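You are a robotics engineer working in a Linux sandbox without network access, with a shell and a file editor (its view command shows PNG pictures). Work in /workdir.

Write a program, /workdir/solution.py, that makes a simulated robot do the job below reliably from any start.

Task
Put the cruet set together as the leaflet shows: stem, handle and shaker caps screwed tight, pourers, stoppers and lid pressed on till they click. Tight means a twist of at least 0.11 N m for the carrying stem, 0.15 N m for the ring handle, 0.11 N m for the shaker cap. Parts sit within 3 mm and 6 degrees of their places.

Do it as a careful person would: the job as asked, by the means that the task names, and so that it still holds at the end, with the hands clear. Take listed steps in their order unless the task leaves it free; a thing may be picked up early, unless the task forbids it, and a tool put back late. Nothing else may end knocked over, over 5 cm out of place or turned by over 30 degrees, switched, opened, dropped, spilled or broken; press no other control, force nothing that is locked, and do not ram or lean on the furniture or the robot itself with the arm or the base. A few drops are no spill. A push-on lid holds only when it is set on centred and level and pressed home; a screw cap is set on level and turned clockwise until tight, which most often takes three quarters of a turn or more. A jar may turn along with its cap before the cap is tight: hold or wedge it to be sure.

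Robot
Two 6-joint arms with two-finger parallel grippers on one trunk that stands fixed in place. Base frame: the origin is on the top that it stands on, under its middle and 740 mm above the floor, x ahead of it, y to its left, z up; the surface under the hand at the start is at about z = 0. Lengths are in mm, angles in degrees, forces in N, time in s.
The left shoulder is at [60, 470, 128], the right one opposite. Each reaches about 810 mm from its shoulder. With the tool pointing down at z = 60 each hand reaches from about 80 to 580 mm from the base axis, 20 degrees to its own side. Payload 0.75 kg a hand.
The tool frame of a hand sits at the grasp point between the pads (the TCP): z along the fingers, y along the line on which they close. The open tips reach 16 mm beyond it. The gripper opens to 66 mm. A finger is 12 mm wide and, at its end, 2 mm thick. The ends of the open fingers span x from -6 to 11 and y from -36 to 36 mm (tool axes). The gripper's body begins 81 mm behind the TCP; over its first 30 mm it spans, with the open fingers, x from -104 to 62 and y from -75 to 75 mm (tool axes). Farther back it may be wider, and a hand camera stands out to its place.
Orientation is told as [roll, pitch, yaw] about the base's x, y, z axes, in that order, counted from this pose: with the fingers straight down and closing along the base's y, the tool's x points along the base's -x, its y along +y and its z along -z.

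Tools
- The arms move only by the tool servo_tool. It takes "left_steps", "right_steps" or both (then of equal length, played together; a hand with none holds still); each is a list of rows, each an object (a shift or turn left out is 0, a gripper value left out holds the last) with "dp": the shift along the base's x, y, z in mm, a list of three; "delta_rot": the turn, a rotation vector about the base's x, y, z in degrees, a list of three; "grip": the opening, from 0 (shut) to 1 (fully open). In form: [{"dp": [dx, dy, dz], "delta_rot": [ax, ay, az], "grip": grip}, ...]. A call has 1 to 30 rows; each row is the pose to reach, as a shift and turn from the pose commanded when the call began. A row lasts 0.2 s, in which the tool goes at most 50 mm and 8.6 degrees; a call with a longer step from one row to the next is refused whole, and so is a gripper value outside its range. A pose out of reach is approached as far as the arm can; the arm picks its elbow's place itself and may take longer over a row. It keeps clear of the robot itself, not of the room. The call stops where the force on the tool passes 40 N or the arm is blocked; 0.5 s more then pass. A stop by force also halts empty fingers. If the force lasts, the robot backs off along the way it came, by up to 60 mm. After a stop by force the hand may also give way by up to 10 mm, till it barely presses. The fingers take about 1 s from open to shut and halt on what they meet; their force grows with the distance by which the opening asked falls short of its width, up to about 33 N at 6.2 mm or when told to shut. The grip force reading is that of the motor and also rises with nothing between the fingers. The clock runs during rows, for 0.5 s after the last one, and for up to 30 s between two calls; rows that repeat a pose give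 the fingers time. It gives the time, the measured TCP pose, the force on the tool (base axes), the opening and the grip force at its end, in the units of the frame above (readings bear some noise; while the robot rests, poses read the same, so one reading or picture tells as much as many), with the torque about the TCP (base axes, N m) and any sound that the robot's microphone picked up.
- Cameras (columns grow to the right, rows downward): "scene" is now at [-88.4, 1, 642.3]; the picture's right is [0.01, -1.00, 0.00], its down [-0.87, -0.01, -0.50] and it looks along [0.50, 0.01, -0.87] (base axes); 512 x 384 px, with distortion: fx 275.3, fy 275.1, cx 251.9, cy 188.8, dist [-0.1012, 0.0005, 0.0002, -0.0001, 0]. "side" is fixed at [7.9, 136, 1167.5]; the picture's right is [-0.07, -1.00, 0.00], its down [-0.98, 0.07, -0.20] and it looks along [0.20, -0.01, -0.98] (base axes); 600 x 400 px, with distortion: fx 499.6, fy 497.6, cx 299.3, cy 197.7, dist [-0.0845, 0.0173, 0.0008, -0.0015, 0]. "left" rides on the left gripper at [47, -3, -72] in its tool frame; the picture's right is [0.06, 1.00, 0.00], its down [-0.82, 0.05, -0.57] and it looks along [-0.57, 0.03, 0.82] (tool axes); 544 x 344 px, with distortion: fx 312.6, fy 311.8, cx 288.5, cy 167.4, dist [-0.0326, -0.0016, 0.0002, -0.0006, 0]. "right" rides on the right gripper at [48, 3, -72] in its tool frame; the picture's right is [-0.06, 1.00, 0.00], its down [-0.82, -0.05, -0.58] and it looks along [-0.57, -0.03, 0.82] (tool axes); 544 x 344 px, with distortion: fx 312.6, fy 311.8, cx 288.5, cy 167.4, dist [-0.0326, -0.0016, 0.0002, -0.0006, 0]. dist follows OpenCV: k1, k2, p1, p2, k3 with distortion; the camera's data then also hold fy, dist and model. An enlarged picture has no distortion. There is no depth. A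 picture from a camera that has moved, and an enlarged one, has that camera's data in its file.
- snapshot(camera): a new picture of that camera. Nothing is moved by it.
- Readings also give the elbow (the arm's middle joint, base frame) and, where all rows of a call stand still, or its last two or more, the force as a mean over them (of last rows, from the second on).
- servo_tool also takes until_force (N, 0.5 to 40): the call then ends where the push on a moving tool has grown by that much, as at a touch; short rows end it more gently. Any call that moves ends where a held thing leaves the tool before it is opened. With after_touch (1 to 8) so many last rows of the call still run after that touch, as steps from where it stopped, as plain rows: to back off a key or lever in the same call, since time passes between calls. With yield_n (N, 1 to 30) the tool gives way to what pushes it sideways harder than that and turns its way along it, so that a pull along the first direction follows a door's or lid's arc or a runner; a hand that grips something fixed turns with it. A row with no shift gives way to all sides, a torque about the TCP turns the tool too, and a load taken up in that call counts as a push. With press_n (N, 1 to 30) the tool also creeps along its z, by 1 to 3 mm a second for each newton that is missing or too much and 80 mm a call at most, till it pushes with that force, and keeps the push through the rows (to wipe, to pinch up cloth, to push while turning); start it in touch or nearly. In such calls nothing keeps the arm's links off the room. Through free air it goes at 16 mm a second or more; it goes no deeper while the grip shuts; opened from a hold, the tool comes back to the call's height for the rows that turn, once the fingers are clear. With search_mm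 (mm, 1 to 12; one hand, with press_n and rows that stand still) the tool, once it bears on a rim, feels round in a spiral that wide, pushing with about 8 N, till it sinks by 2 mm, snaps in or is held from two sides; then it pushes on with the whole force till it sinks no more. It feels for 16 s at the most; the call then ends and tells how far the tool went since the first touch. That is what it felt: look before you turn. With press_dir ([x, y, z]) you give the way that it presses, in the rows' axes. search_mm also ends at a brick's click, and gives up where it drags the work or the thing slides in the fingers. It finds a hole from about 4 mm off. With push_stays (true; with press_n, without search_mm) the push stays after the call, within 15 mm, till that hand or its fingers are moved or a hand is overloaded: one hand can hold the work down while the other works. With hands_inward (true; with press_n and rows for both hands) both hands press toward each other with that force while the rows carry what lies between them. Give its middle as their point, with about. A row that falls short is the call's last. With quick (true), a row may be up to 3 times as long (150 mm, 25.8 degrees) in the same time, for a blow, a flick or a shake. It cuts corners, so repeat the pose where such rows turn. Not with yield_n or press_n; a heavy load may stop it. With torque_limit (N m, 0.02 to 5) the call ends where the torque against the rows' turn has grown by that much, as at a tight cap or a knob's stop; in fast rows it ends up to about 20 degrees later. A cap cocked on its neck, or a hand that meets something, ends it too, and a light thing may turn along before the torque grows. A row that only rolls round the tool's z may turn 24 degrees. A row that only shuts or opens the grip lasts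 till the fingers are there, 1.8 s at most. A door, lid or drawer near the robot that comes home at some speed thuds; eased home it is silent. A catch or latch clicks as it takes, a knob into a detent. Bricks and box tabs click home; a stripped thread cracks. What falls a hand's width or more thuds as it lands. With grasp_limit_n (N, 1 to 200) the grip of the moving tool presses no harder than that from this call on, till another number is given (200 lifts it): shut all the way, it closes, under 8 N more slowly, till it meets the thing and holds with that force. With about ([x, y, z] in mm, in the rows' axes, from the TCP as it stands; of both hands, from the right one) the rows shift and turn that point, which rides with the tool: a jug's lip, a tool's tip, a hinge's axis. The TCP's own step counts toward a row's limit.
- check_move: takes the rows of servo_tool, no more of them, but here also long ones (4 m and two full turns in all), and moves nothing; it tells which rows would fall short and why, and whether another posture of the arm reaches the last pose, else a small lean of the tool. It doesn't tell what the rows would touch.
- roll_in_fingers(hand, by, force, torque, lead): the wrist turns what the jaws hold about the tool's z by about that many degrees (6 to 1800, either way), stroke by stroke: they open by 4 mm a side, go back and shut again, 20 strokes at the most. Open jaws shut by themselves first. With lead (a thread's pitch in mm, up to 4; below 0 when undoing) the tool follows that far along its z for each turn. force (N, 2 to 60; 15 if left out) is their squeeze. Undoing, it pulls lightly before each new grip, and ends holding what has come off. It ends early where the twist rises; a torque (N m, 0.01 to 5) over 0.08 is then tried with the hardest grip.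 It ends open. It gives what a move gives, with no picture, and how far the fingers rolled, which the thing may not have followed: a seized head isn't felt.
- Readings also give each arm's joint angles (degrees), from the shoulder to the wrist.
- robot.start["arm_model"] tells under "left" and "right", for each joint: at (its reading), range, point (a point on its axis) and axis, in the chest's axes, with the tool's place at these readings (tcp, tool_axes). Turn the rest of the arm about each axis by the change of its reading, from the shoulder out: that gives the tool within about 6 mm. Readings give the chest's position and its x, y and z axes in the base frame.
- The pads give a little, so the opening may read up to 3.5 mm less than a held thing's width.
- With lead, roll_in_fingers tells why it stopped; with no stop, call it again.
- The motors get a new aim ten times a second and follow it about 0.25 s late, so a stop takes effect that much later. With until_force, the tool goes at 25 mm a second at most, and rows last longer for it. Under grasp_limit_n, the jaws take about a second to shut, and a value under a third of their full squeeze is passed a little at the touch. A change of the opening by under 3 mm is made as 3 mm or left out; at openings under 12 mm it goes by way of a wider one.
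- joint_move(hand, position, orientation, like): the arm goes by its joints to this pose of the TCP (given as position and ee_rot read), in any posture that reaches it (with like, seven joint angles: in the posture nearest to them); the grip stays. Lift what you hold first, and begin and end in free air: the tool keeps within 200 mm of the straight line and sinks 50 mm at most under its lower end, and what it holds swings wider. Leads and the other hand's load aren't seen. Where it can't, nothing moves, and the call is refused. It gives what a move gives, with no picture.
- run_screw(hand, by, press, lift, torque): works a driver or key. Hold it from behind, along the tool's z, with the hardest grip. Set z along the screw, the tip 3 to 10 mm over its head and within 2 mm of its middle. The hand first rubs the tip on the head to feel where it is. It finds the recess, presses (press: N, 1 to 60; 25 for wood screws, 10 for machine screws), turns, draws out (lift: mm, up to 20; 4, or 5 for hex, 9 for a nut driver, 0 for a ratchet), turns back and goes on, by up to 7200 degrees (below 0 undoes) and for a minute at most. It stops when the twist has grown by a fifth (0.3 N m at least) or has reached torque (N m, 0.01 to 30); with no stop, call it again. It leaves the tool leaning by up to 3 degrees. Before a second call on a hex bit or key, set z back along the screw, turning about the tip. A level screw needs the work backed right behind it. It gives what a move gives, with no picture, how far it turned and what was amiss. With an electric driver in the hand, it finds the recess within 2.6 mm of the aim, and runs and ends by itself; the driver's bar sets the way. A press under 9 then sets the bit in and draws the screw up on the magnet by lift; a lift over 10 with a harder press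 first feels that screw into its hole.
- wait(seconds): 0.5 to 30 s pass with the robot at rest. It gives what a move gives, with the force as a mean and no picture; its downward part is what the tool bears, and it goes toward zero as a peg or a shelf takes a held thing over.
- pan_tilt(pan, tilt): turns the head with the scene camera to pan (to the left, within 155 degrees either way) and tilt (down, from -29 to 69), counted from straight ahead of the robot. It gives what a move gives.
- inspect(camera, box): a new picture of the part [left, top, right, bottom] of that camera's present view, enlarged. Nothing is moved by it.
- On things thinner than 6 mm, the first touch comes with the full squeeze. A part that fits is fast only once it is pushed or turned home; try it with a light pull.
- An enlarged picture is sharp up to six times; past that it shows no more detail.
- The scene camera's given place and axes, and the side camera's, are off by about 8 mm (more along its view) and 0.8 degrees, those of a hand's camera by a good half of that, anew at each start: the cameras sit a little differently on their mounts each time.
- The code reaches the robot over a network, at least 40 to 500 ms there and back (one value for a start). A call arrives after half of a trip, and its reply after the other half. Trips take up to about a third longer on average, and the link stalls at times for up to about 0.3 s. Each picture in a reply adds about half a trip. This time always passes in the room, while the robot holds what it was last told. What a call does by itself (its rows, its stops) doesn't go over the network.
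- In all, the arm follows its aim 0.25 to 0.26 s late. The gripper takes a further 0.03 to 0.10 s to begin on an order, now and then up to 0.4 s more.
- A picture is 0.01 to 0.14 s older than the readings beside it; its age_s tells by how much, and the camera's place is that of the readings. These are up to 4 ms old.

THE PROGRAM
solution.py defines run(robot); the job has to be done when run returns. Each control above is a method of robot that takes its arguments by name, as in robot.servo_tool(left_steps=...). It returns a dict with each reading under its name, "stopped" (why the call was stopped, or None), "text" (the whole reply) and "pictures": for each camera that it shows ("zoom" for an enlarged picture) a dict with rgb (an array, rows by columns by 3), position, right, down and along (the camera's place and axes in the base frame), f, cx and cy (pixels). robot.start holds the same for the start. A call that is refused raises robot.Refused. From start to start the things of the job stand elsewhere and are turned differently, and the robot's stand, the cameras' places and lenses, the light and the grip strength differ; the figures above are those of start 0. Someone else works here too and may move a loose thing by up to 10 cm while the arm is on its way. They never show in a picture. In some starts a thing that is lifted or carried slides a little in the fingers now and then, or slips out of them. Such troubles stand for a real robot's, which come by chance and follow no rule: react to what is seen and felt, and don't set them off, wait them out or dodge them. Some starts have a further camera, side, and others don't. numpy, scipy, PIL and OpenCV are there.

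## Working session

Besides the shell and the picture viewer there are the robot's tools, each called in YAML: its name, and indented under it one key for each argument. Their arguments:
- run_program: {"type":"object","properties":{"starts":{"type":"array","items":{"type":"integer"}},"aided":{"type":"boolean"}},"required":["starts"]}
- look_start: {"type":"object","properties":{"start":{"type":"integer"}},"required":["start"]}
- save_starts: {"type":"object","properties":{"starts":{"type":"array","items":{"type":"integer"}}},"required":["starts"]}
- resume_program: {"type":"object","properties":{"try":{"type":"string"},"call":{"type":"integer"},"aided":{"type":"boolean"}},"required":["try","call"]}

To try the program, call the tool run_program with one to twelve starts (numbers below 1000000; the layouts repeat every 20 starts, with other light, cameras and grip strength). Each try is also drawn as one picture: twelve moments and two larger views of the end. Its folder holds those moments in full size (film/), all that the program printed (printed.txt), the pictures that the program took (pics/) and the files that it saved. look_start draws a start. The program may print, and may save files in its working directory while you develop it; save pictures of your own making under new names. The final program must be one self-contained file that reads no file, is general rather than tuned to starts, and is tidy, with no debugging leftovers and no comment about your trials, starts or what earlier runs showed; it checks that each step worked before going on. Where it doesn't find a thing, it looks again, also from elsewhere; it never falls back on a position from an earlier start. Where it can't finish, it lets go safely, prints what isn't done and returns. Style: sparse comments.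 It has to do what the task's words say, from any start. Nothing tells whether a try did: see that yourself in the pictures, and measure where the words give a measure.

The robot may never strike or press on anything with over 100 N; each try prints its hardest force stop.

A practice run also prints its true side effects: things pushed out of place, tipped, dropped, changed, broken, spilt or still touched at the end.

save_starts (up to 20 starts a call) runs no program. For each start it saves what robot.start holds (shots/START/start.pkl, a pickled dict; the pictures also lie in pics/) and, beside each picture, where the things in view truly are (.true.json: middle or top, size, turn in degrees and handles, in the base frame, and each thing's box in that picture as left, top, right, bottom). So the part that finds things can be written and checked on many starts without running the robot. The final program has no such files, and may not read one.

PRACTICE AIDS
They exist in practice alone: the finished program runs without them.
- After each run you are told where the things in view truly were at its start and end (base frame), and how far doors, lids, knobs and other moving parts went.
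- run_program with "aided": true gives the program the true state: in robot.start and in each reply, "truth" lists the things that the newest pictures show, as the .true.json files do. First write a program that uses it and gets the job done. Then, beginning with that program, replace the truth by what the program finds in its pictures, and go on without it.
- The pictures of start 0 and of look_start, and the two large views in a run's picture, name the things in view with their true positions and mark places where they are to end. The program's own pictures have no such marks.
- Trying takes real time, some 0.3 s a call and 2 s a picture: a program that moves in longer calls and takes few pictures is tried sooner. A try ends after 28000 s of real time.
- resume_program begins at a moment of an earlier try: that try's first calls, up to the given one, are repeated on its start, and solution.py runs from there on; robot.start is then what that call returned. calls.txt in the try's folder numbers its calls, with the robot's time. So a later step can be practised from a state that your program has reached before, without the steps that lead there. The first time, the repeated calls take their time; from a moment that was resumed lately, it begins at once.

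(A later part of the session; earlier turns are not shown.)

run_program:
  starts: [461,465,466,467,469,470,471,473,474,475,476,477]
  aided: false

```text
start 461: the program ran to its end; ended at 1520 s after 981 calls; force stops 0; side effects: none; picture: runs/048_start461/film.png
truly, at the start (base frame, mm): cruet block middle [278.0, -37.0, 23.0], turned -88.0 degrees; oil cruet middle [355.0, 245.0, 57.0], turned -90.0 degrees; vinegar cruet middle [373.0, -315.0, 50.0], turned -88.0 degrees; salt shaker middle [195.0, 260.0, 35.0], turned -90.0 degrees; pepper shaker middle [214.0, -336.0, 35.0], turned -88.0 degrees; toothpick pot middle [195.0, 138.0, 39.0], turned -90.0 degrees; carrying stem middle [370.0, 140.0, 69.0], turned -90.0 degrees; ring handle middle [384.0, -214.0, 34.0], turned -88.0 degrees; oil pourer middle [275.0, 260.0, 24.0], turned -90.0 degrees; oil stopper middle [311.0, 171.0, 12.0], turned -174.0 degrees; vinegar pourer middle [262.0, -280.0, 17.0], turned -13.0 degrees; vinegar stopper middle [314.0, -293.0, 12.0], turned -124.0 degrees; shaker cap middle [195.0, 200.0, 11.0], turned -90.0 degrees; shaker cap middle [211.0, -276.0, 11.0], turned -88.0 degrees; toothpick lid middle [209.0, -214.0, 14.0], turned -88.0 degrees; parts tray middle [280.0, 200.0, 9.0], turned -90.0 degrees
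truly, at the end (base frame, mm): cruet block middle [279.0, -38.0, 23.0], turned -89.0 degrees; oil cruet middle [313.0, 25.0, 66.0], turned -44.0 degrees; vinegar cruet middle [316.0, -100.0, 59.0], turned 158.0 degrees; salt shaker middle [244.0, 27.0, 44.0], turned 89.0 degrees; pepper shaker middle [247.0, -105.0, 44.0], turned 89.0 degrees; toothpick pot middle [246.0, -39.0, 48.0], turned 103.0 degrees; carrying stem middle [315.0, -37.0, 100.0], turned -163.0 degrees; ring handle middle [315.0, -37.0, 185.0], turned 88.0 degrees; oil pourer middle [313.0, 25.0, 125.0], turned -43.0 degrees; oil stopper middle [313.0, 25.0, 140.0], turned 84.0 degrees; vinegar pourer middle [316.0, -100.0, 112.0], turned -168.0 degrees; vinegar stopper middle [316.0, -100.0, 127.0], turned -162.0 degrees; shaker cap middle [244.0, 27.0, 72.0], turned -133.0 degrees; shaker cap middle [247.0, -105.0, 72.0], turned -88.0 degrees; toothpick lid middle [246.0, -39.0, 85.0], turned 50.0 degrees; parts tray middle [296.0, -273.0, 9.0], turned -88.0 degrees
The cruet set is put together.

start 465: the program ran to its end; ended at 1769 s after 1037 calls; force stops 0; side effects: none; picture: runs/048_start465/film.png
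truly, at the start (base frame, mm): cruet block middle [273.0, -30.0, 23.0], turned 9.0 degrees; oil cruet middle [355.0, 245.0, 57.0], turned -90.0 degrees; vinegar cruet middle [349.0, -342.0, 50.0], turned -91.0 degrees; salt shaker middle [195.0, 260.0, 35.0], turned -90.0 degrees; pepper shaker middle [189.0, -356.0, 35.0], turned -91.0 degrees; toothpick pot middle [195.0, 138.0, 39.0], turned -90.0 degrees; carrying stem middle [370.0, 140.0, 69.0], turned -90.0 degrees; ring handle middle [365.0, -243.0, 34.0], turned -91.0 degrees; oil pourer middle [275.0, 260.0, 24.0], turned -90.0 degrees; oil stopper middle [281.0, 186.0, 12.0], turned 100.0 degrees; vinegar pourer middle [269.0, -357.0, 24.0], turned -91.0 degrees; vinegar stopper middle [292.0, -305.0, 12.0], turned -110.0 degrees; shaker cap middle [195.0, 200.0, 11.0], turned -90.0 degrees; shaker cap middle [190.0, -296.0, 11.0], turned -91.0 degrees; toothpick lid middle [190.0, -234.0, 14.0], turned -91.0 degrees; parts tray middle [275.0, -297.0, 9.0], turned -91.0 degrees
truly, at the end (base frame, mm): cruet block middle [273.0, -29.0, 23.0], turned 9.0 degrees; oil cruet middle [206.0, -4.0, 66.0], turned 77.0 degrees; vinegar cruet middle [330.0, 17.0, 59.0], turned 169.0 degrees; salt shaker middle [213.0, -72.0, 44.0], turned 96.0 degrees; pepper shaker middle [343.0, -52.0, 44.0], turned -173.0 degrees; toothpick pot middle [278.0, -61.0, 48.0], turned -83.0 degrees; carrying stem middle [268.0, 7.0, 100.0], turned -157.0 degrees; ring handle middle [268.0, 7.0, 185.0], turned -172.0 degrees; oil pourer middle [206.0, -4.0, 125.0], turned 113.0 degrees; oil stopper middle [206.0, -4.0, 140.0], turned 154.0 degrees; vinegar pourer middle [330.0, 17.0, 112.0], turned -129.0 degrees; vinegar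 stopper middle [330.0, 17.0, 127.0], turned -66.0 degrees; shaker cap middle [213.0, -72.0, 72.0], turned -128.0 degrees; shaker cap middle [343.0, -52.0, 72.0], turned 36.0 degrees; toothpick lid middle [278.0, -61.0, 85.0], turned -128.0 degrees; parts tray middle [272.0, -298.0, 9.0], turned -91.0 degrees
The cruet set is put together.

start 466: the program ran to its end; ended at 1501 s after 1024 calls; force stops 0; side effects: none; picture: runs/048_start466/film.png
truly, at the start (base frame, mm): cruet block middle [273.0, -42.0, 23.0], turned -91.0 degrees; oil cruet middle [356.0, 219.0, 57.0], turned -166.0 degrees; vinegar cruet middle [354.0, -342.0, 50.0], turned -95.0 degrees; salt shaker middle [195.0, 249.0, 35.0], turned -86.0 degrees; pepper shaker middle [193.0, -344.0, 35.0], turned -95.0 degrees; toothpick pot middle [204.0, 127.0, 39.0], turned -86.0 degrees; carrying stem middle [379.0, 142.0, 69.0], turned -86.0 degrees; ring handle middle [377.0, -243.0, 34.0], turned -95.0 degrees; oil pourer middle [275.0, 255.0, 24.0], turned -86.0 degrees; oil stopper middle [280.0, 195.0, 15.0], turned -86.0 degrees; vinegar pourer middle [273.0, -350.0, 24.0], turned -95.0 degrees; vinegar stopper middle [249.0, -295.0, 12.0], turned -167.0 degrees; shaker cap middle [200.0, 189.0, 11.0], turned -86.0 degrees; shaker cap middle [198.0, -284.0, 11.0], turned -95.0 degrees; toothpick lid middle [203.0, -222.0, 14.0], turned -95.0 degrees; parts tray middle [283.0, -291.0, 9.0], turned -95.0 degrees
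truly, at the end (base frame, mm): cruet block middle [274.0, -45.0, 23.0], turned -93.0 degrees; oil cruet middle [314.0, 16.0, 66.0], turned 175.0 degrees; vinegar cruet middle [308.0, -110.0, 59.0], turned 159.0 degrees; salt shaker middle [245.0, 22.0, 44.0], turned 85.0 degrees; pepper shaker middle [238.0, -109.0, 44.0], turned -5.0 degrees; toothpick pot middle [241.0, -43.0, 48.0], turned 83.0 degrees; carrying stem middle [310.0, -47.0, 100.0], turned -166.0 degrees; ring handle middle [310.0, -47.0, 185.0], turned -94.0 degrees; oil pourer middle [314.0, 16.0, 125.0], turned 164.0 degrees; oil stopper middle [314.0, 16.0, 140.0], turned -148.0 degrees; vinegar pourer middle [308.0, -110.0, 112.0], turned -23.0 degrees; vinegar stopper middle [308.0, -110.0, 127.0], turned 104.0 degrees; shaker cap middle [245.0, 22.0, 72.0], turned -136.0 degrees; shaker cap middle [238.0, -109.0, 72.0], turned -101.0 degrees; toothpick lid middle [241.0, -43.0, 86.0], turned 36.0 degrees; parts tray middle [282.0, -292.0, 9.0], turned -95.0 degrees
Setback: the vinegar stopper is not where it was seen
The cruet set is put together.

start 467: the program ran to its end; ended at 1356 s after 885 calls; force stops 0; side effects: none; picture: runs/048_start467/film.png
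truly, at the start (base frame, mm): cruet block middle [278.0, -53.0, 23.0], turned -72.0 degrees; oil cruet middle [356.0, 247.0, 57.0], turned -100.0 degrees; vinegar cruet middle [365.0, -357.0, 50.0], turned -89.0 degrees; salt shaker middle [200.0, 289.0, 35.0], turned -100.0 degrees; pepper shaker middle [205.0, -374.0, 35.0], turned -89.0 degrees; toothpick pot middle [180.0, 169.0, 39.0], turned -100.0 degrees; carrying stem middle [353.0, 141.0, 69.0], turned -100.0 degrees; ring handle middle [379.0, -257.0, 34.0], turned -89.0 degrees; oil pourer middle [299.0, 192.0, 17.0], turned 173.0 degrees; oil stopper middle [241.0, 193.0, 12.0], turned -25.0 degrees; vinegar pourer middle [307.0, -342.0, 17.0], turned 80.0 degrees; vinegar stopper middle [250.0, -300.0, 12.0], turned -58.0 degrees; shaker cap middle [190.0, 230.0, 11.0], turned -100.0 degrees; shaker cap middle [204.0, -314.0, 11.0], turned -89.0 degrees; toothpick lid middle [204.0, -252.0, 14.0], turned -89.0 degrees; parts tray middle [274.0, 216.0, 9.0], turned -100.0 degrees
truly, at the end (base frame, mm): cruet block middle [278.0, -52.0, 23.0], turned -72.0 degrees; oil cruet middle [293.0, 19.0, 66.0], turned -83.0 degrees; vinegar cruet middle [333.0, -100.0, 59.0], turned -176.0 degrees; salt shaker middle [226.0, 0.0, 44.0], turned 106.0 degrees; pepper shaker middle [268.0, -125.0, 44.0], turned 106.0 degrees; toothpick pot middle [247.0, -62.0, 48.0], turned 69.0 degrees; carrying stem middle [312.0, -41.0, 100.0], turned 174.0 degrees; ring handle middle [312.0, -41.0, 185.0], turned 111.0 degrees; oil pourer middle [293.0, 19.0, 125.0], turned -119.0 degrees; oil stopper middle [293.0, 19.0, 140.0], turned 80.0 degrees; vinegar pourer middle [333.0, -100.0, 112.0], turned -43.0 degrees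; vinegar stopper middle [333.0, -100.0, 127.0], turned -117.0 degrees; shaker cap middle [226.0, 0.0, 72.0], turned -11.0 degrees; shaker cap middle [268.0, -125.0, 72.0], turned -28.0 degrees; toothpick lid middle [247.0, -62.0, 86.0], turned 64.0 degrees; parts tray middle [289.0, -314.0, 9.0], turned -89.0 degrees
The cruet set is put together.

start 469: the program ran to its end; ended at 1584 s after 1050 calls; force stops 0; side effects: none; picture: runs/048_start469/film.png
truly, at the start (base frame, mm): cruet block middle [243.0, -19.0, 23.0], turned 3.0 degrees; oil cruet middle [362.0, 289.0, 57.0], turned -94.0 degrees; vinegar cruet middle [368.0, -295.0, 50.0], turned -90.0 degrees; salt shaker middle [203.0, 315.0, 35.0], turned -94.0 degrees; pepper shaker middle [208.0, -310.0, 35.0], turned -90.0 degrees; toothpick pot middle [195.0, 193.0, 39.0], turned -94.0 degrees; carrying stem middle [370.0, 184.0, 69.0], turned -94.0 degrees; ring handle middle [383.0, -195.0, 34.0], turned -90.0 degrees; oil pourer middle [283.0, 310.0, 24.0], turned -94.0 degrees; oil stopper middle [326.0, 234.0, 12.0], turned -94.0 degrees; vinegar pourer middle [262.0, -319.0, 17.0], turned -64.0 degrees; vinegar stopper middle [288.0, -250.0, 15.0], turned -90.0 degrees; shaker cap middle [199.0, 255.0, 11.0], turned -94.0 degrees; shaker cap middle [208.0, -250.0, 11.0], turned -90.0 degrees; toothpick lid middle [208.0, -188.0, 14.0], turned -90.0 degrees; parts tray middle [293.0, -250.0, 9.0], turned -90.0 degrees
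truly, at the end (base frame, mm): cruet block middle [241.0, -15.0, 23.0], turned 3.0 degrees; oil cruet middle [176.0, 16.0, 66.0], turned 75.0 degrees; vinegar cruet middle [302.0, 25.0, 59.0], turned 159.0 degrees; salt shaker middle [177.0, -52.0, 44.0], turned 91.0 degrees; pepper shaker middle [309.0, -44.0, 44.0], turned -179.0 degrees; toothpick pot middle [242.0, -48.0, 48.0], turned 134.0 degrees; carrying stem middle [239.0, 21.0, 100.0], turned 30.0 degrees; ring handle middle [239.0, 21.0, 185.0], turned -1.0 degrees; oil pourer middle [176.0, 16.0, 125.0], turned -176.0 degrees; oil stopper middle [176.0, 16.0, 140.0], turned 157.0 degrees; vinegar pourer middle [302.0, 25.0, 112.0], turned -17.0 degrees; vinegar stopper middle [302.0, 25.0, 127.0], turned -27.0 degrees; shaker cap middle [177.0, -52.0, 72.0], turned 72.0 degrees; shaker cap middle [309.0, -44.0, 72.0], turned 91.0 degrees; toothpick lid middle [242.0, -48.0, 85.0], turned -132.0 degrees; parts tray middle [280.0, 252.0, 9.0], turned -94.0 degrees
The cruet set is put together.

start 470: the program ran to its end; ended at 1807 s after 988 calls; force stops 0; side effects: none; picture: runs/048_start470/film.png
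truly, at the start (base frame, mm): cruet block middle [169.0, -15.0, 23.0], turned -95.0 degrees; oil cruet middle [257.0, 296.0, 57.0], turned -90.0 degrees; vinegar cruet middle [255.0, -295.0, 50.0], turned -90.0 degrees; salt shaker middle [97.0, 310.0, 35.0], turned -90.0 degrees; pepper shaker middle [95.0, -310.0, 35.0], turned -90.0 degrees; toothpick pot middle [98.0, 188.0, 39.0], turned -90.0 degrees; carrying stem middle [273.0, 191.0, 69.0], turned -90.0 degrees; ring handle middle [270.0, -195.0, 34.0], turned -90.0 degrees; oil pourer middle [177.0, 310.0, 24.0], turned -90.0 degrees; oil stopper middle [208.0, 242.0, 12.0], turned -38.0 degrees; vinegar pourer middle [152.0, -299.0, 17.0], turned -149.0 degrees; vinegar stopper middle [196.0, -264.0, 12.0], turned 83.0 degrees; shaker cap middle [97.0, 250.0, 11.0], turned -90.0 degrees; shaker cap middle [95.0, -250.0, 11.0], turned -90.0 degrees; toothpick lid middle [95.0, -188.0, 14.0], turned -90.0 degrees; orange t-shirt middle [473.0, -91.0, 32.0], its own corners (two of the hem, then the upper outer ends) [[394.0, -95.0, 1.0], [466.0, -87.0, 1.0], [522.0, -189.0, 1.0], [418.0, -14.0, 1.0]], the middle of its top edge [557.0, -113.0, 5.0], 21% lying open
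truly, at the end (base frame, mm): cruet block middle [169.0, -15.0, 23.0], turned -95.0 degrees; oil cruet middle [210.0, 46.0, 66.0], turned -113.0 degrees; vinegar cruet middle [199.0, -80.0, 59.0], turned 151.0 degrees; salt shaker middle [142.0, 54.0, 44.0], turned 173.0 degrees; pepper shaker middle [131.0, -78.0, 44.0], turned -97.0 degrees; toothpick pot middle [137.0, -12.0, 48.0], turned 128.0 degrees; carrying stem middle [205.0, -18.0, 100.0], turned -154.0 degrees; ring handle middle [205.0, -18.0, 185.0], turned 82.0 degrees; oil pourer middle [210.0, 46.0, 125.0], turned -123.0 degrees; oil stopper middle [210.0, 46.0, 140.0], turned 172.0 degrees; vinegar pourer middle [199.0, -80.0, 112.0], turned -157.0 degrees; vinegar stopper middle [199.0, -80.0, 127.0], turned 169.0 degrees; shaker cap middle [142.0, 54.0, 72.0], turned -67.0 degrees; shaker cap middle [131.0, -78.0, 72.0], turned -127.0 degrees; toothpick lid middle [137.0, -12.0, 85.0], turned 40.0 degrees; parts tray middle [181.0, 252.0, 9.0], turned -89.0 degrees
The cruet set is put together.

start 471: the program ran to its end; ended at 1488 s after 951 calls; force stops 0; side effects: none; picture: runs/048_start471/film.png
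truly, at the start (base frame, mm): cruet block middle [241.0, -49.0, 23.0], turned -114.0 degrees; oil cruet middle [342.0, 220.0, 57.0], turned 9.0 degrees; vinegar cruet middle [355.0, -345.0, 50.0], turned -90.0 degrees; salt shaker middle [195.0, 260.0, 35.0], turned -90.0 degrees; pepper shaker middle [195.0, -360.0, 35.0], turned -90.0 degrees; toothpick pot middle [195.0, 138.0, 39.0], turned -90.0 degrees; carrying stem middle [370.0, 140.0, 69.0], turned -90.0 degrees; ring handle middle [370.0, -245.0, 34.0], turned -90.0 degrees; oil pourer middle [275.0, 260.0, 24.0], turned -90.0 degrees; oil stopper middle [249.0, 182.0, 12.0], turned 13.0 degrees; vinegar pourer middle [251.0, -348.0, 17.0], turned -104.0 degrees; vinegar stopper middle [301.0, -278.0, 12.0], turned -127.0 degrees; shaker cap middle [195.0, 200.0, 11.0], turned -90.0 degrees; shaker cap middle [195.0, -300.0, 11.0], turned -90.0 degrees; toothpick lid middle [195.0, -238.0, 14.0], turned -90.0 degrees; parts tray middle [280.0, 200.0, 9.0], turned -90.0 degrees
truly, at the end (base frame, mm): cruet block middle [242.0, -49.0, 23.0], turned -114.0 degrees; oil cruet middle [301.0, -6.0, 66.0], turned -28.0 degrees; vinegar cruet middle [248.0, -121.0, 59.0], turned 142.0 degrees; salt shaker middle [238.0, 25.0, 44.0], turned 64.0 degrees; pepper shaker middle [185.0, -96.0, 44.0], turned 64.0 degrees; toothpick pot middle [212.0, -36.0, 48.0], turned 112.0 degrees; carrying stem middle [275.0, -63.0, 100.0], turned -161.0 degrees; ring handle middle [275.0, -63.0, 185.0], turned -112.0 degrees; oil pourer middle [301.0, -6.0, 125.0], turned 176.0 degrees; oil stopper middle [301.0, -6.0, 140.0], turned 92.0 degrees; vinegar pourer middle [248.0, -121.0, 112.0], turned 88.0 degrees;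 vinegar stopper middle [248.0, -121.0, 127.0], turned -173.0 degrees; shaker cap middle [238.0, 25.0, 72.0], turned -160.0 degrees; shaker cap middle [185.0, -96.0, 72.0], turned -115.0 degrees; toothpick lid middle [212.0, -36.0, 85.0], turned 21.0 degrees; parts tray middle [279.0, -301.0, 9.0], turned -90.0 degrees
Setback: the vinegar pourer is not where it was seen
The cruet set is put together.

start 473: the program ran to its end; ended at 1939 s after 1202 calls; force stops 0; side effects: none; picture: runs/048_start473/film.png
truly, at the start (base frame, mm): cruet block middle [325.0, 0.0, 23.0], turned -29.0 degrees; oil cruet middle [405.0, 295.0, 57.0], turned -90.0 degrees; vinegar cruet middle [405.0, -295.0, 50.0], turned -90.0 degrees; salt shaker middle [245.0, 310.0, 35.0], turned -90.0 degrees; pepper shaker middle [245.0, -310.0, 35.0], turned -90.0 degrees; toothpick pot middle [245.0, 188.0, 39.0], turned -90.0 degrees; carrying stem middle [420.0, 190.0, 69.0], turned -90.0 degrees; ring handle middle [420.0, -195.0, 34.0], turned -90.0 degrees; oil pourer middle [298.0, 314.0, 17.0], turned -122.0 degrees; oil stopper middle [385.0, 239.0, 12.0], turned -94.0 degrees; vinegar pourer middle [325.0, -310.0, 24.0], turned -90.0 degrees; vinegar stopper middle [364.0, -219.0, 12.0], turned 3.0 degrees; shaker cap middle [245.0, 250.0, 11.0], turned -90.0 degrees; shaker cap middle [245.0, -250.0, 11.0], turned -90.0 degrees; toothpick lid middle [245.0, -188.0, 14.0], turned -90.0 degrees; parts tray middle [330.0, 250.0, 9.0], turned -90.0 degrees
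truly, at the end (base frame, mm): cruet block middle [324.0, 2.0, 23.0], turned -28.0 degrees; oil cruet middle [284.0, 63.0, 66.0], turned 44.0 degrees; vinegar cruet middle [397.0, 5.0, 59.0], turned 122.0 degrees; salt shaker middle [250.0, 3.0, 44.0], turned 150.0 degrees; pepper shaker middle [367.0, -58.0, 44.0], turned -120.0 degrees; toothpick pot middle [308.0, -27.0, 48.0], turned 108.0 degrees; carrying stem middle [341.0, 34.0, 100.0], turned -163.0 degrees; ring handle middle [341.0, 34.0, 185.0], turned -28.0 degrees; oil pourer middle [284.0, 63.0, 125.0], turned -24.0 degrees; oil stopper middle [284.0, 63.0, 140.0], turned 63.0 degrees; vinegar pourer middle [397.0, 5.0, 112.0], turned -135.0 degrees; vinegar stopper middle [397.0, 5.0, 127.0], turned 77.0 degrees; shaker cap middle [250.0, 3.0, 72.0], turned 47.0 degrees; shaker cap middle [367.0, -58.0, 72.0], turned 44.0 degrees; toothpick lid middle [308.0, -27.0, 85.0], turned -43.0 degrees; parts tray middle [330.0, 250.0, 9.0], turned -90.0 degrees
The cruet set is put together.

start 474: the program ran to its end; ended at 1787 s after 1069 calls; force stops 0; side effects: none; picture: runs/048_start474/film.png
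truly, at the start (base frame, mm): cruet block middle [286.0, -49.0, 23.0], turned -24.0 degrees; oil cruet middle [402.0, 235.0, 57.0], turned -90.0 degrees; vinegar cruet middle [405.0, -345.0, 50.0], turned -90.0 degrees; salt shaker middle [242.0, 249.0, 35.0], turned -90.0 degrees; pepper shaker middle [245.0, -360.0, 35.0], turned -90.0 degrees; toothpick pot middle [243.0, 127.0, 39.0], turned -90.0 degrees; carrying stem middle [418.0, 130.0, 69.0], turned -90.0 degrees; ring handle middle [420.0, -245.0, 34.0], turned -90.0 degrees; oil pourer middle [342.0, 236.0, 17.0], turned 14.0 degrees; oil stopper middle [290.0, 238.0, 12.0], turned 110.0 degrees; vinegar pourer middle [297.0, -384.0, 17.0], turned -148.0 degrees; vinegar stopper middle [301.0, -308.0, 12.0], turned -103.0 degrees; shaker cap middle [242.0, 189.0, 11.0], turned -90.0 degrees; shaker cap middle [245.0, -300.0, 11.0], turned -90.0 degrees; toothpick lid middle [245.0, -238.0, 14.0], turned -90.0 degrees; parts tray middle [327.0, 189.0, 9.0], turned -90.0 degrees
truly, at the end (base frame, mm): cruet block middle [286.0, -50.0, 23.0], turned -24.0 degrees; oil cruet middle [243.0, 8.0, 66.0], turned 43.0 degrees; vinegar cruet middle [359.0, -43.0, 59.0], turned 125.0 degrees; salt shaker middle [212.0, -53.0, 44.0], turned 64.0 degrees; pepper shaker middle [332.0, -108.0, 44.0], turned 63.0 degrees; toothpick pot middle [273.0, -80.0, 48.0], turned -115.0 degrees; carrying stem middle [300.0, -18.0, 100.0], turned -173.0 degrees; ring handle middle [300.0, -18.0, 185.0], turned 155.0 degrees; oil pourer middle [243.0, 8.0, 125.0], turned 134.0 degrees; oil stopper middle [243.0, 8.0, 140.0], turned -77.0 degrees; vinegar pourer middle [359.0, -43.0, 112.0], turned -149.0 degrees; vinegar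 stopper middle [359.0, -43.0, 127.0], turned -90.0 degrees; shaker cap middle [212.0, -53.0, 72.0], turned -146.0 degrees; shaker cap middle [332.0, -108.0, 72.0], turned 18.0 degrees; toothpick lid middle [273.0, -80.0, 85.0], turned -8.0 degrees; parts tray middle [328.0, -304.0, 9.0], turned -90.0 degrees
Setback: the oil stopper is not where it was seen
The cruet set is put together.

start 475: the program ran to its end; ended at 1868 s after 1019 calls; force stops 0; side effects: none; picture: runs/048_start475/film.png
truly, at the start (base frame, mm): cruet block middle [325.0, 56.0, 23.0], turned 161.0 degrees; oil cruet middle [403.0, 305.0, 57.0], turned 42.0 degrees; vinegar cruet middle [397.0, -249.0, 50.0], turned -96.0 degrees; salt shaker middle [245.0, 360.0, 35.0], turned -90.0 degrees; pepper shaker middle [236.0, -246.0, 35.0], turned -96.0 degrees; toothpick pot middle [245.0, 238.0, 39.0], turned -90.0 degrees; carrying stem middle [420.0, 240.0, 69.0], turned -90.0 degrees; ring handle middle [423.0, -151.0, 34.0], turned -96.0 degrees; oil pourer middle [298.0, 379.0, 17.0], turned 116.0 degrees; oil stopper middle [326.0, 271.0, 12.0], turned -21.0 degrees; vinegar pourer middle [315.0, -255.0, 24.0], turned -96.0 degrees; vinegar stopper middle [320.0, -215.0, 12.0], turned 18.0 degrees; shaker cap middle [245.0, 300.0, 11.0], turned -90.0 degrees; shaker cap middle [243.0, -186.0, 11.0], turned -96.0 degrees; toothpick lid middle [249.0, -125.0, 14.0], turned -96.0 degrees; parts tray middle [330.0, 300.0, 9.0], turned -90.0 degrees
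truly, at the end (base frame, mm): cruet block middle [324.0, 56.0, 23.0], turned 161.0 degrees; oil cruet middle [373.0, 2.0, 66.0], turned 12.0 degrees; vinegar cruet middle [252.0, 42.0, 59.0], turned 50.0 degrees; salt shaker middle [397.0, 66.0, 44.0], turned 69.0 degrees; pepper shaker middle [272.0, 109.0, 44.0], turned 69.0 degrees; toothpick pot middle [336.0, 87.0, 48.0], turned -48.0 degrees; carrying stem middle [312.0, 22.0, 100.0], turned -155.0 degrees; ring handle middle [312.0, 22.0, 185.0], turned 160.0 degrees; oil pourer middle [373.0, 2.0, 125.0], turned -142.0 degrees; oil stopper middle [373.0, 2.0, 140.0], turned 88.0 degrees; vinegar pourer middle [252.0, 42.0, 112.0], turned -56.0 degrees; vinegar stopper middle [252.0, 42.0, 127.0], turned -163.0 degrees; shaker cap middle [397.0, 66.0, 72.0], turned -127.0 degrees; shaker cap middle [272.0, 109.0, 72.0], turned 63.0 degrees; toothpick lid middle [336.0, 87.0, 86.0], turned -115.0 degrees; parts tray middle [328.0, 301.0, 9.0], turned -90.0 degrees
The cruet set is put together.

start 476: the program ran to its end; ended at 1879 s after 1195 calls; force stops 0; side effects: none; picture: runs/048_start476/film.png
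truly, at the start (base frame, mm): cruet block middle [266.0, -66.0, 23.0], turned -12.0 degrees; oil cruet middle [350.0, 237.0, 57.0], turned -89.0 degrees; vinegar cruet middle [365.0, -341.0, 50.0], turned -87.0 degrees; salt shaker middle [190.0, 250.0, 35.0], turned -89.0 degrees; pepper shaker middle [206.0, -363.0, 35.0], turned -87.0 degrees; toothpick pot middle [191.0, 128.0, 39.0], turned -89.0 degrees; carrying stem middle [366.0, 132.0, 69.0], turned -89.0 degrees; ring handle middle [376.0, -240.0, 34.0], turned -87.0 degrees; oil pourer middle [320.0, 173.0, 17.0], turned -154.0 degrees; oil stopper middle [252.0, 241.0, 12.0], turned 48.0 degrees; vinegar pourer middle [286.0, -360.0, 24.0], turned -87.0 degrees; vinegar stopper middle [280.0, -272.0, 12.0], turned -172.0 degrees; shaker cap middle [190.0, 190.0, 11.0], turned -89.0 degrees; shaker cap middle [203.0, -303.0, 11.0], turned -87.0 degrees; toothpick lid middle [200.0, -241.0, 14.0], turned -87.0 degrees; parts tray middle [275.0, 191.0, 9.0], turned -89.0 degrees
truly, at the end (base frame, mm): cruet block middle [267.0, -66.0, 23.0], turned -12.0 degrees; oil cruet middle [213.0, -18.0, 66.0], turned 77.0 degrees; vinegar cruet middle [335.0, -43.0, 59.0], turned 154.0 degrees; salt shaker middle [195.0, -84.0, 44.0], turned 76.0 degrees; pepper shaker middle [324.0, -111.0, 44.0], turned 166.0 degrees; toothpick pot middle [259.0, -98.0, 48.0], turned -10.0 degrees; carrying stem middle [274.0, -30.0, 100.0], turned -177.0 degrees; ring handle middle [274.0, -30.0, 185.0], turned -13.0 degrees; oil pourer middle [213.0, -18.0, 125.0], turned 94.0 degrees; oil stopper middle [213.0, -18.0, 140.0], turned 33.0 degrees; vinegar pourer middle [335.0, -43.0, 112.0], turned -25.0 degrees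; vinegar stopper middle [335.0, -43.0, 127.0], turned -56.0 degrees; shaker cap middle [195.0, -84.0, 72.0], turned -133.0 degrees; shaker cap middle [324.0, -111.0, 72.0], turned -12.0 degrees; toothpick lid middle [259.0, -98.0, 86.0], turned -144.0 degrees; parts tray middle [287.0, -301.0, 9.0], turned -88.0 degrees
The cruet set is put together.

start 477: the program ran to its end; ended at 1925 s after 966 calls; force stops 0; side effects: none; picture: runs/048_start477/film.png
truly, at the start (base frame, mm): cruet block middle [342.0, -47.0, 23.0], turned -76.0 degrees; oil cruet middle [457.0, 249.0, 57.0], turned -90.0 degrees; vinegar cruet middle [455.0, -345.0, 50.0], turned -90.0 degrees; salt shaker middle [297.0, 264.0, 35.0], turned -90.0 degrees; pepper shaker middle [295.0, -360.0, 35.0], turned -90.0 degrees; toothpick pot middle [297.0, 142.0, 39.0], turned -90.0 degrees; carrying stem middle [472.0, 144.0, 69.0], turned -90.0 degrees; ring handle middle [470.0, -245.0, 34.0], turned -90.0 degrees; oil pourer middle [377.0, 264.0, 24.0], turned -90.0 degrees; oil stopper middle [377.0, 204.0, 15.0], turned -90.0 degrees; vinegar pourer middle [375.0, -360.0, 24.0], turned -90.0 degrees; vinegar stopper middle [364.0, -310.0, 12.0], turned 37.0 degrees; shaker cap middle [297.0, 204.0, 11.0], turned -90.0 degrees; shaker cap middle [295.0, -300.0, 11.0], turned -90.0 degrees; toothpick lid middle [295.0, -238.0, 14.0], turned -90.0 degrees; parts tray middle [382.0, 204.0, 9.0], turned -90.0 degrees
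truly, at the end (base frame, mm): cruet block middle [342.0, -47.0, 23.0], turned -76.0 degrees; oil cruet middle [362.0, 23.0, 66.0], turned -94.0 degrees; vinegar cruet middle [393.0, -99.0, 59.0], turned 169.0 degrees; salt shaker middle [294.0, 9.0, 44.0], turned -168.0 degrees; pepper shaker middle [326.0, -119.0, 44.0], turned 102.0 degrees; toothpick pot middle [310.0, -55.0, 48.0], turned 73.0 degrees; carrying stem middle [377.0, -39.0, 100.0], turned -151.0 degrees; ring handle middle [377.0, -39.0, 185.0], turned 100.0 degrees; oil pourer middle [362.0, 23.0, 125.0], turned 179.0 degrees; oil stopper middle [362.0, 23.0, 140.0], turned -150.0 degrees; vinegar pourer middle [393.0, -99.0, 112.0], turned 44.0 degrees; vinegar stopper middle [393.0, -99.0, 127.0], turned 178.0 degrees; shaker cap middle [294.0, 9.0, 72.0], turned -3.0 degrees; shaker cap middle [326.0, -119.0, 72.0], turned 12.0 degrees; toothpick lid middle [310.0, -54.0, 86.0], turned 60.0 degrees; parts tray middle [379.0, -301.0, 9.0], turned -90.0 degrees
The cruet set is put together.
```

```bash
cd /workdir; cmp solution.py tmp/final_e.py && echo "solution.py == final_e"; ls runs/048_start461; for d in runs/048_start*; do echo "== $d: $(cat $d/printed.txt | tr '\n' '|')"; done; head -5 runs/048_start461/calls.txt | cut -c1-250; grep -n "^SEATS" -A4 solution.py; grep -n "open(\|pickle\|truth\|# dev\|log(" solution.py
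```

```text
solution.py == final_e
calls.txt
film
film.png
pics
printed.txt
solution.py
== runs/048_start461: The cruet set is put together.|
== runs/048_start465: The cruet set is put together.|
== runs/048_start466: Setback: the vinegar stopper is not where it was seen|The cruet set is put together.|
== runs/048_start467: The cruet set is put together.|
== runs/048_start469: The cruet set is put together.|
== runs/048_start470: The cruet set is put together.|
== runs/048_start471: Setback: the vinegar pourer is not where it was seen|The cruet set is put together.|
== runs/048_start473: The cruet set is put together.|
== runs/048_start474: Setback: the oil stopper is not where it was seen|The cruet set is put together.|
== runs/048_start475: The cruet set is put together.|
== runs/048_start476: The cruet set is put together.|
== runs/048_start477: The cruet set is put together.|
1 1.1 s pan_tilt
2 2.0 s joint_move
3 4.2 s servo_tool
4 5.0 s joint_move
5 10.3 s servo_tool
455:SEATS = {'oil cruet': (-63.0, 36.0), 'vinegar cruet': (63.0, 36.0), 'stem': (0.0, 36.0),
456-         'salt shaker': (-66.0, -33.0), 'pepper shaker': (66.0, -33.0), 'pot': (0.0, -33.0)}
457-POCKETS = [lambda step: circle(28.3, BLOCK_TOP, step, SEATS['oil cruet']),
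458-           lambda step: circle(25.3, BLOCK_TOP, step, SEATS['vinegar cruet']),
459-           lambda step: circle(16.7, BLOCK_TOP, step, SEATS['pot']),
1066:    ratio = np.log((view.smooth + 30) / (earlier.smooth + 30))
1196:        blur = 1.5 ** round(np.log(max(blur, 1.0)) / np.log(1.5))
```

View /workdir/runs/048_start470/film.png

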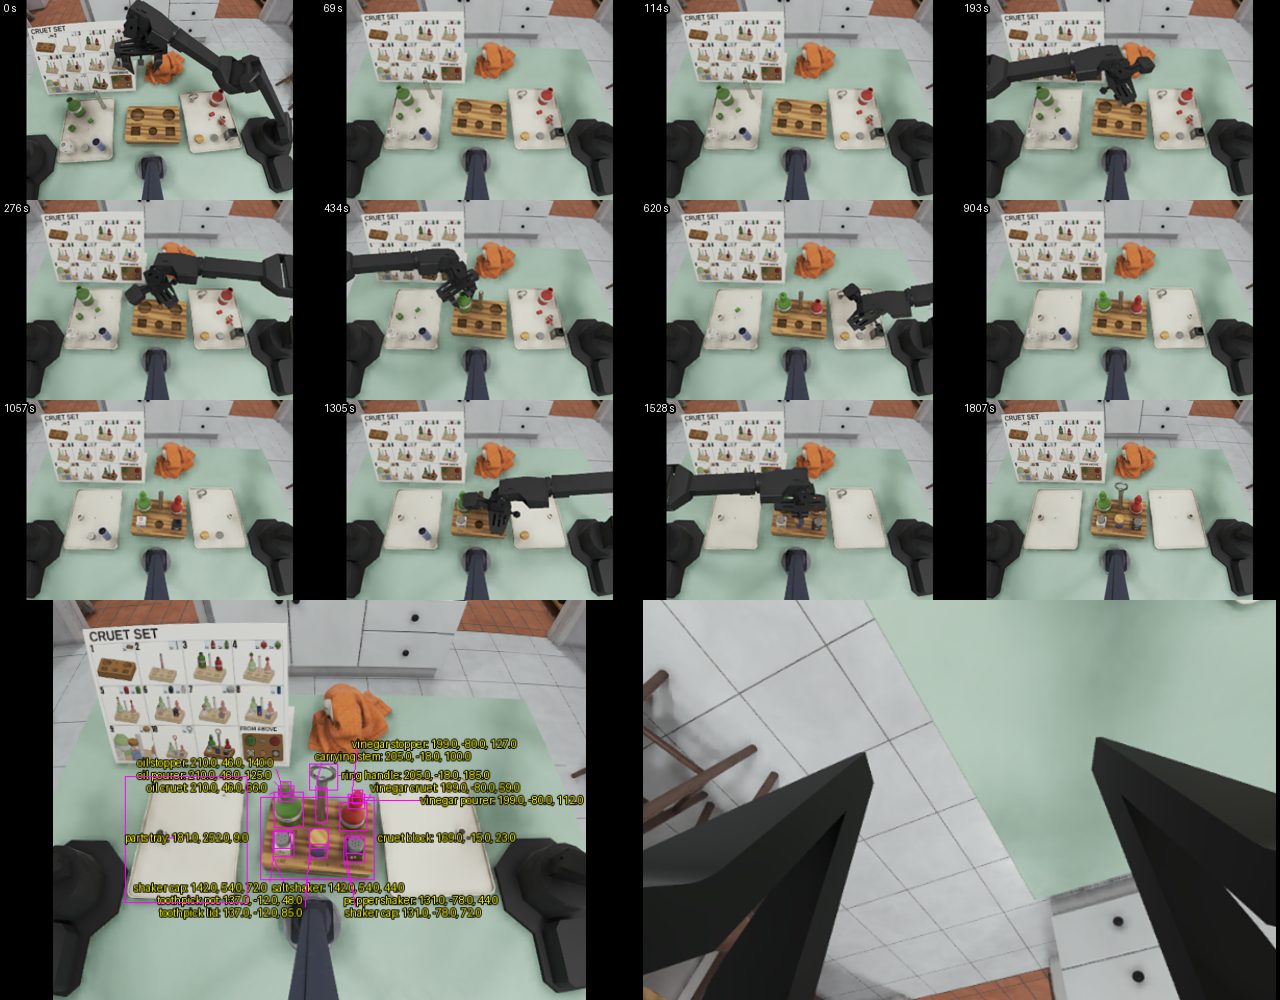

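```bash
cd /workdir; cat > tmp/m048.py <<'EOF'
import numpy as np, cv2, glob
# block(x,y,yaw), oil, vinegar, salt(+yaw), pepper(+yaw), pot, stem, ring yaw
D={461:[(279,-38,-89),(313,25),(316,-100),(244,27,89),(247,-105,89),(246,-39),(315,-37),88],
465:[(273,-29,9),(206,-4),(330,17),(213,-72,96),(343,-52,-173),(278,-61),(268,7),-172],
466:[(274,-45,-93),(314,16),(308,-110),(245,22,85),(238,-109,-5),(241,-43),(310,-47),-94],
467:[(278,-52,-72),(293,19),(333,-100),(226,0,106),(268,-125,106),(247,-62),(312,-41),111],
469:[(241,-15,3),(176,16),(302,25),(177,-52,91),(309,-44,-179),(242,-48),(239,21),-1],
470:[(169,-15,-95),(210,46),(199,-80),(142,54,173),(131,-78,-97),(137,-12),(205,-18),82],
471:[(242,-49,-114),(301,-6),(248,-121),(238,25,64),(185,-96,64),(212,-36),(275,-63),-112],
473:[(324,2,-28),(284,63),(397,5),(250,3,150),(367,-58,-120),(308,-27),(341,34),-28],
474:[(286,-50,-24),(243,8),(359,-43),(212,-53,64),(332,-108,63),(273,-80),(300,-18),155],
475:[(324,56,161),(373,2),(252,42),(397,66,69),(272,109,69),(336,87),(312,22),160],
476:[(267,-66,-12),(213,-18),(335,-43),(195,-84,76),(324,-111,166),(259,-98),(274,-30),-13],
477:[(342,-47,-76),(362,23),(393,-99),(294,9,-168),(326,-119,102),(310,-55),(377,-39),100]}
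S=[(-63,36),(63,36),(-66,-33),(66,-33),(0,-33),(0,36)]
w=lambda a,p:(a+p/2)%p-p/2
for k,v in D.items():
    x,y,a=v[0]; c,s=np.cos(np.radians(a)),np.sin(np.radians(a)); R=np.array([[c,-s],[s,c]])
    e=[np.linalg.norm(np.array(p[:2])-(x,y)-R@q) for p,q in zip(v[1:7],S)]
    print(k,'worst offset %.1f mm'%max(e),'shakers',w(v[3][2]-a,90),w(v[4][2]-a,90),'ring',w(v[7]-a,180))
T=[]
for d in sorted(glob.glob('/workdir/runs/048_start*')):
    f=sorted(glob.glob(d+'/film/*'))
    im=cv2.imread(d+'/film.png')[400:600,960:1280]
    im=cv2.resize(im[30:170,70:250],None,fx=2,fy=2,interpolation=cv2.INTER_CUBIC)
    cv2.putText(im,d[-3:],(4,20),0,0.7,(0,0,255),2); T.append(im)
cv2.imwrite('/workdir/tmp/ends048.png',np.vstack([np.hstack(T[i:i+4]) for i in (0,4,8)]))
EOF
python3 - < tmp/m048.py; for d in runs/048_start*; do cmp -s $d/solution.py solution.py || echo differs $d; done
```

```text
461 worst offset 1.1 mm shakers -2.0 -2.0 ring -3.0
465 worst offset 1.1 mm shakers -3.0 -2.0 ring -1.0
466 worst offset 1.4 mm shakers -2.0 -2.0 ring -1.0
467 worst offset 1.5 mm shakers -2.0 -2.0 ring 3.0
469 worst offset 1.7 mm shakers -2.0 -2.0 ring -4.0
470 worst offset 1.4 mm shakers -2.0 -2.0 ring -3.0
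471 worst offset 1.3 mm shakers -2.0 -2.0 ring 2.0
473 worst offset 1.3 mm shakers -2.0 -2.0 ring 0.0
474 worst offset 1.3 mm shakers -2.0 -3.0 ring -1.0
475 worst offset 1.3 mm shakers -2.0 -2.0 ring -1.0
476 worst offset 1.4 mm shakers -2.0 -2.0 ring -1.0
477 worst offset 0.9 mm shakers -2.0 -2.0 ring -4.0
```

View /workdir/tmp/ends048.png

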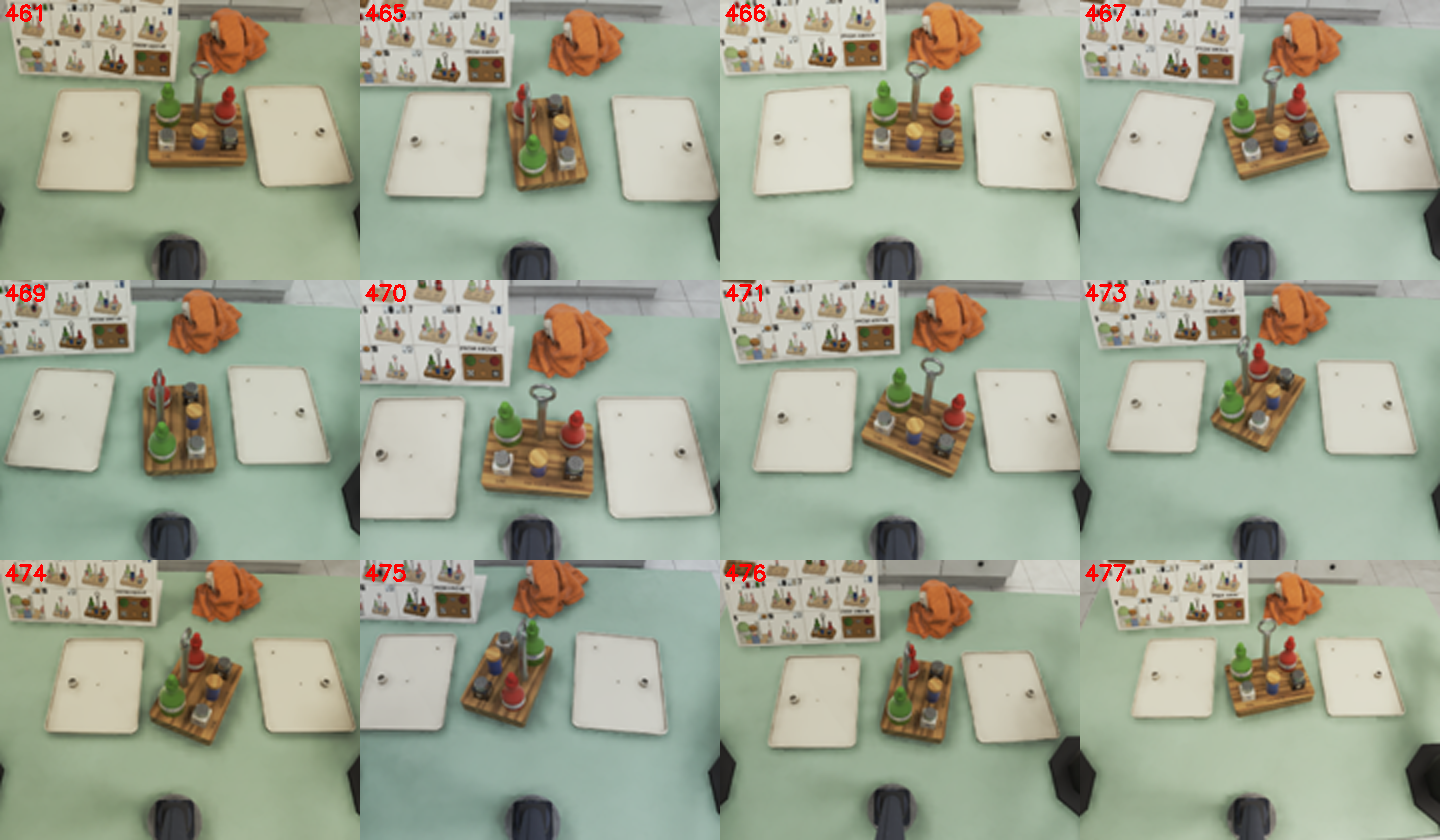

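```bash
cd /workdir; grep -n "#" solution.py | cut -c1-150; grep -n "^import\|^from\|print(" solution.py; grep -n "def is_tight" -A14 solution.py
```

```text
13:# ---------------------------------------------------------------- frames and kinematics
158:# ---------------------------------------------------------------- shapes
290:# ---------------------------------------------------------------- pictures and edge fitting
451:# ---------------------------------------------------------------- the things
591:# ---------------------------------------------------------------- the hand
626:# ---------------------------------------------------------------- cameras and arms
665:    GIVE = np.array([0.3, 0.18, 0.18, 0.5, 0.5, 0.5])  # degrees for each N m
820:# ---------------------------------------------------------------- planning
1025:# ---------------------------------------------------------------- finding things
1027:GONE, SEEN, LIKELY, SURE = 0.2, 0.36, 0.41, 0.62  # shares of a thing's outline that are found
1028:TINTS = {  # hue and its tolerance, range of saturation, range of brightness; the most telling first
1286:# ---------------------------------------------------------------- keeping track of the table
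1288:STEPS = [  # part, kind, tint, base; its height on the base when home, and when it first meets the mouth
1303:THREADS = {STEM: (1440, 0.11), CAP: (540, 0.11), RING: (1440, 0.15)}  # length in degrees, twist when tight
1304:CATCH = 15  # degrees that a thread may turn before it catches
1307:POSTURES = [  # roll, lean and distance of a hand's camera in the calibration views
1583:# ---------------------------------------------------------------- the job
1969:                if kind is RING and not part.turned:  # so that it ends as it was set on, caught already or not
5:import contextlib
6:import itertools
8:import cv2
9:import numpy as np
10:from scipy import optimize
11:from scipy.spatial.transform import Rotation
2062:                print(f'Setback: {setback}')
2082:    print('Not done: ' + ', '.join(undone) if undone else 'The cruet set is put together.')
1595:def is_tight(twists, idle, needed, stopped):
1596-    """Whether the twist has risen well past what is needed; where the pads slip, a smaller margin has to do."""
1597-    if len(twists) < 2:
1598-        return False
1599-    rise = np.array(twists) - np.median(idle + [0.13, 0.13])
1600-    steady = (rise[1:] + rise[:-1]) / 2
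1601-    wanted = 0 if stopped else 0.26 - 0.008 * np.sum(steady > 0.06)
1602-    return steady.max() > max(wanted, needed + 0.04) or rise[-1] > 0.35
1603-
1604-
1605-class Job(Bench):
1606-
1607-    def __init__(self, robot):
1608-        super().__init__(robot)
1609-        self.chance, self.failed = np.random.default_rng(1), []
```

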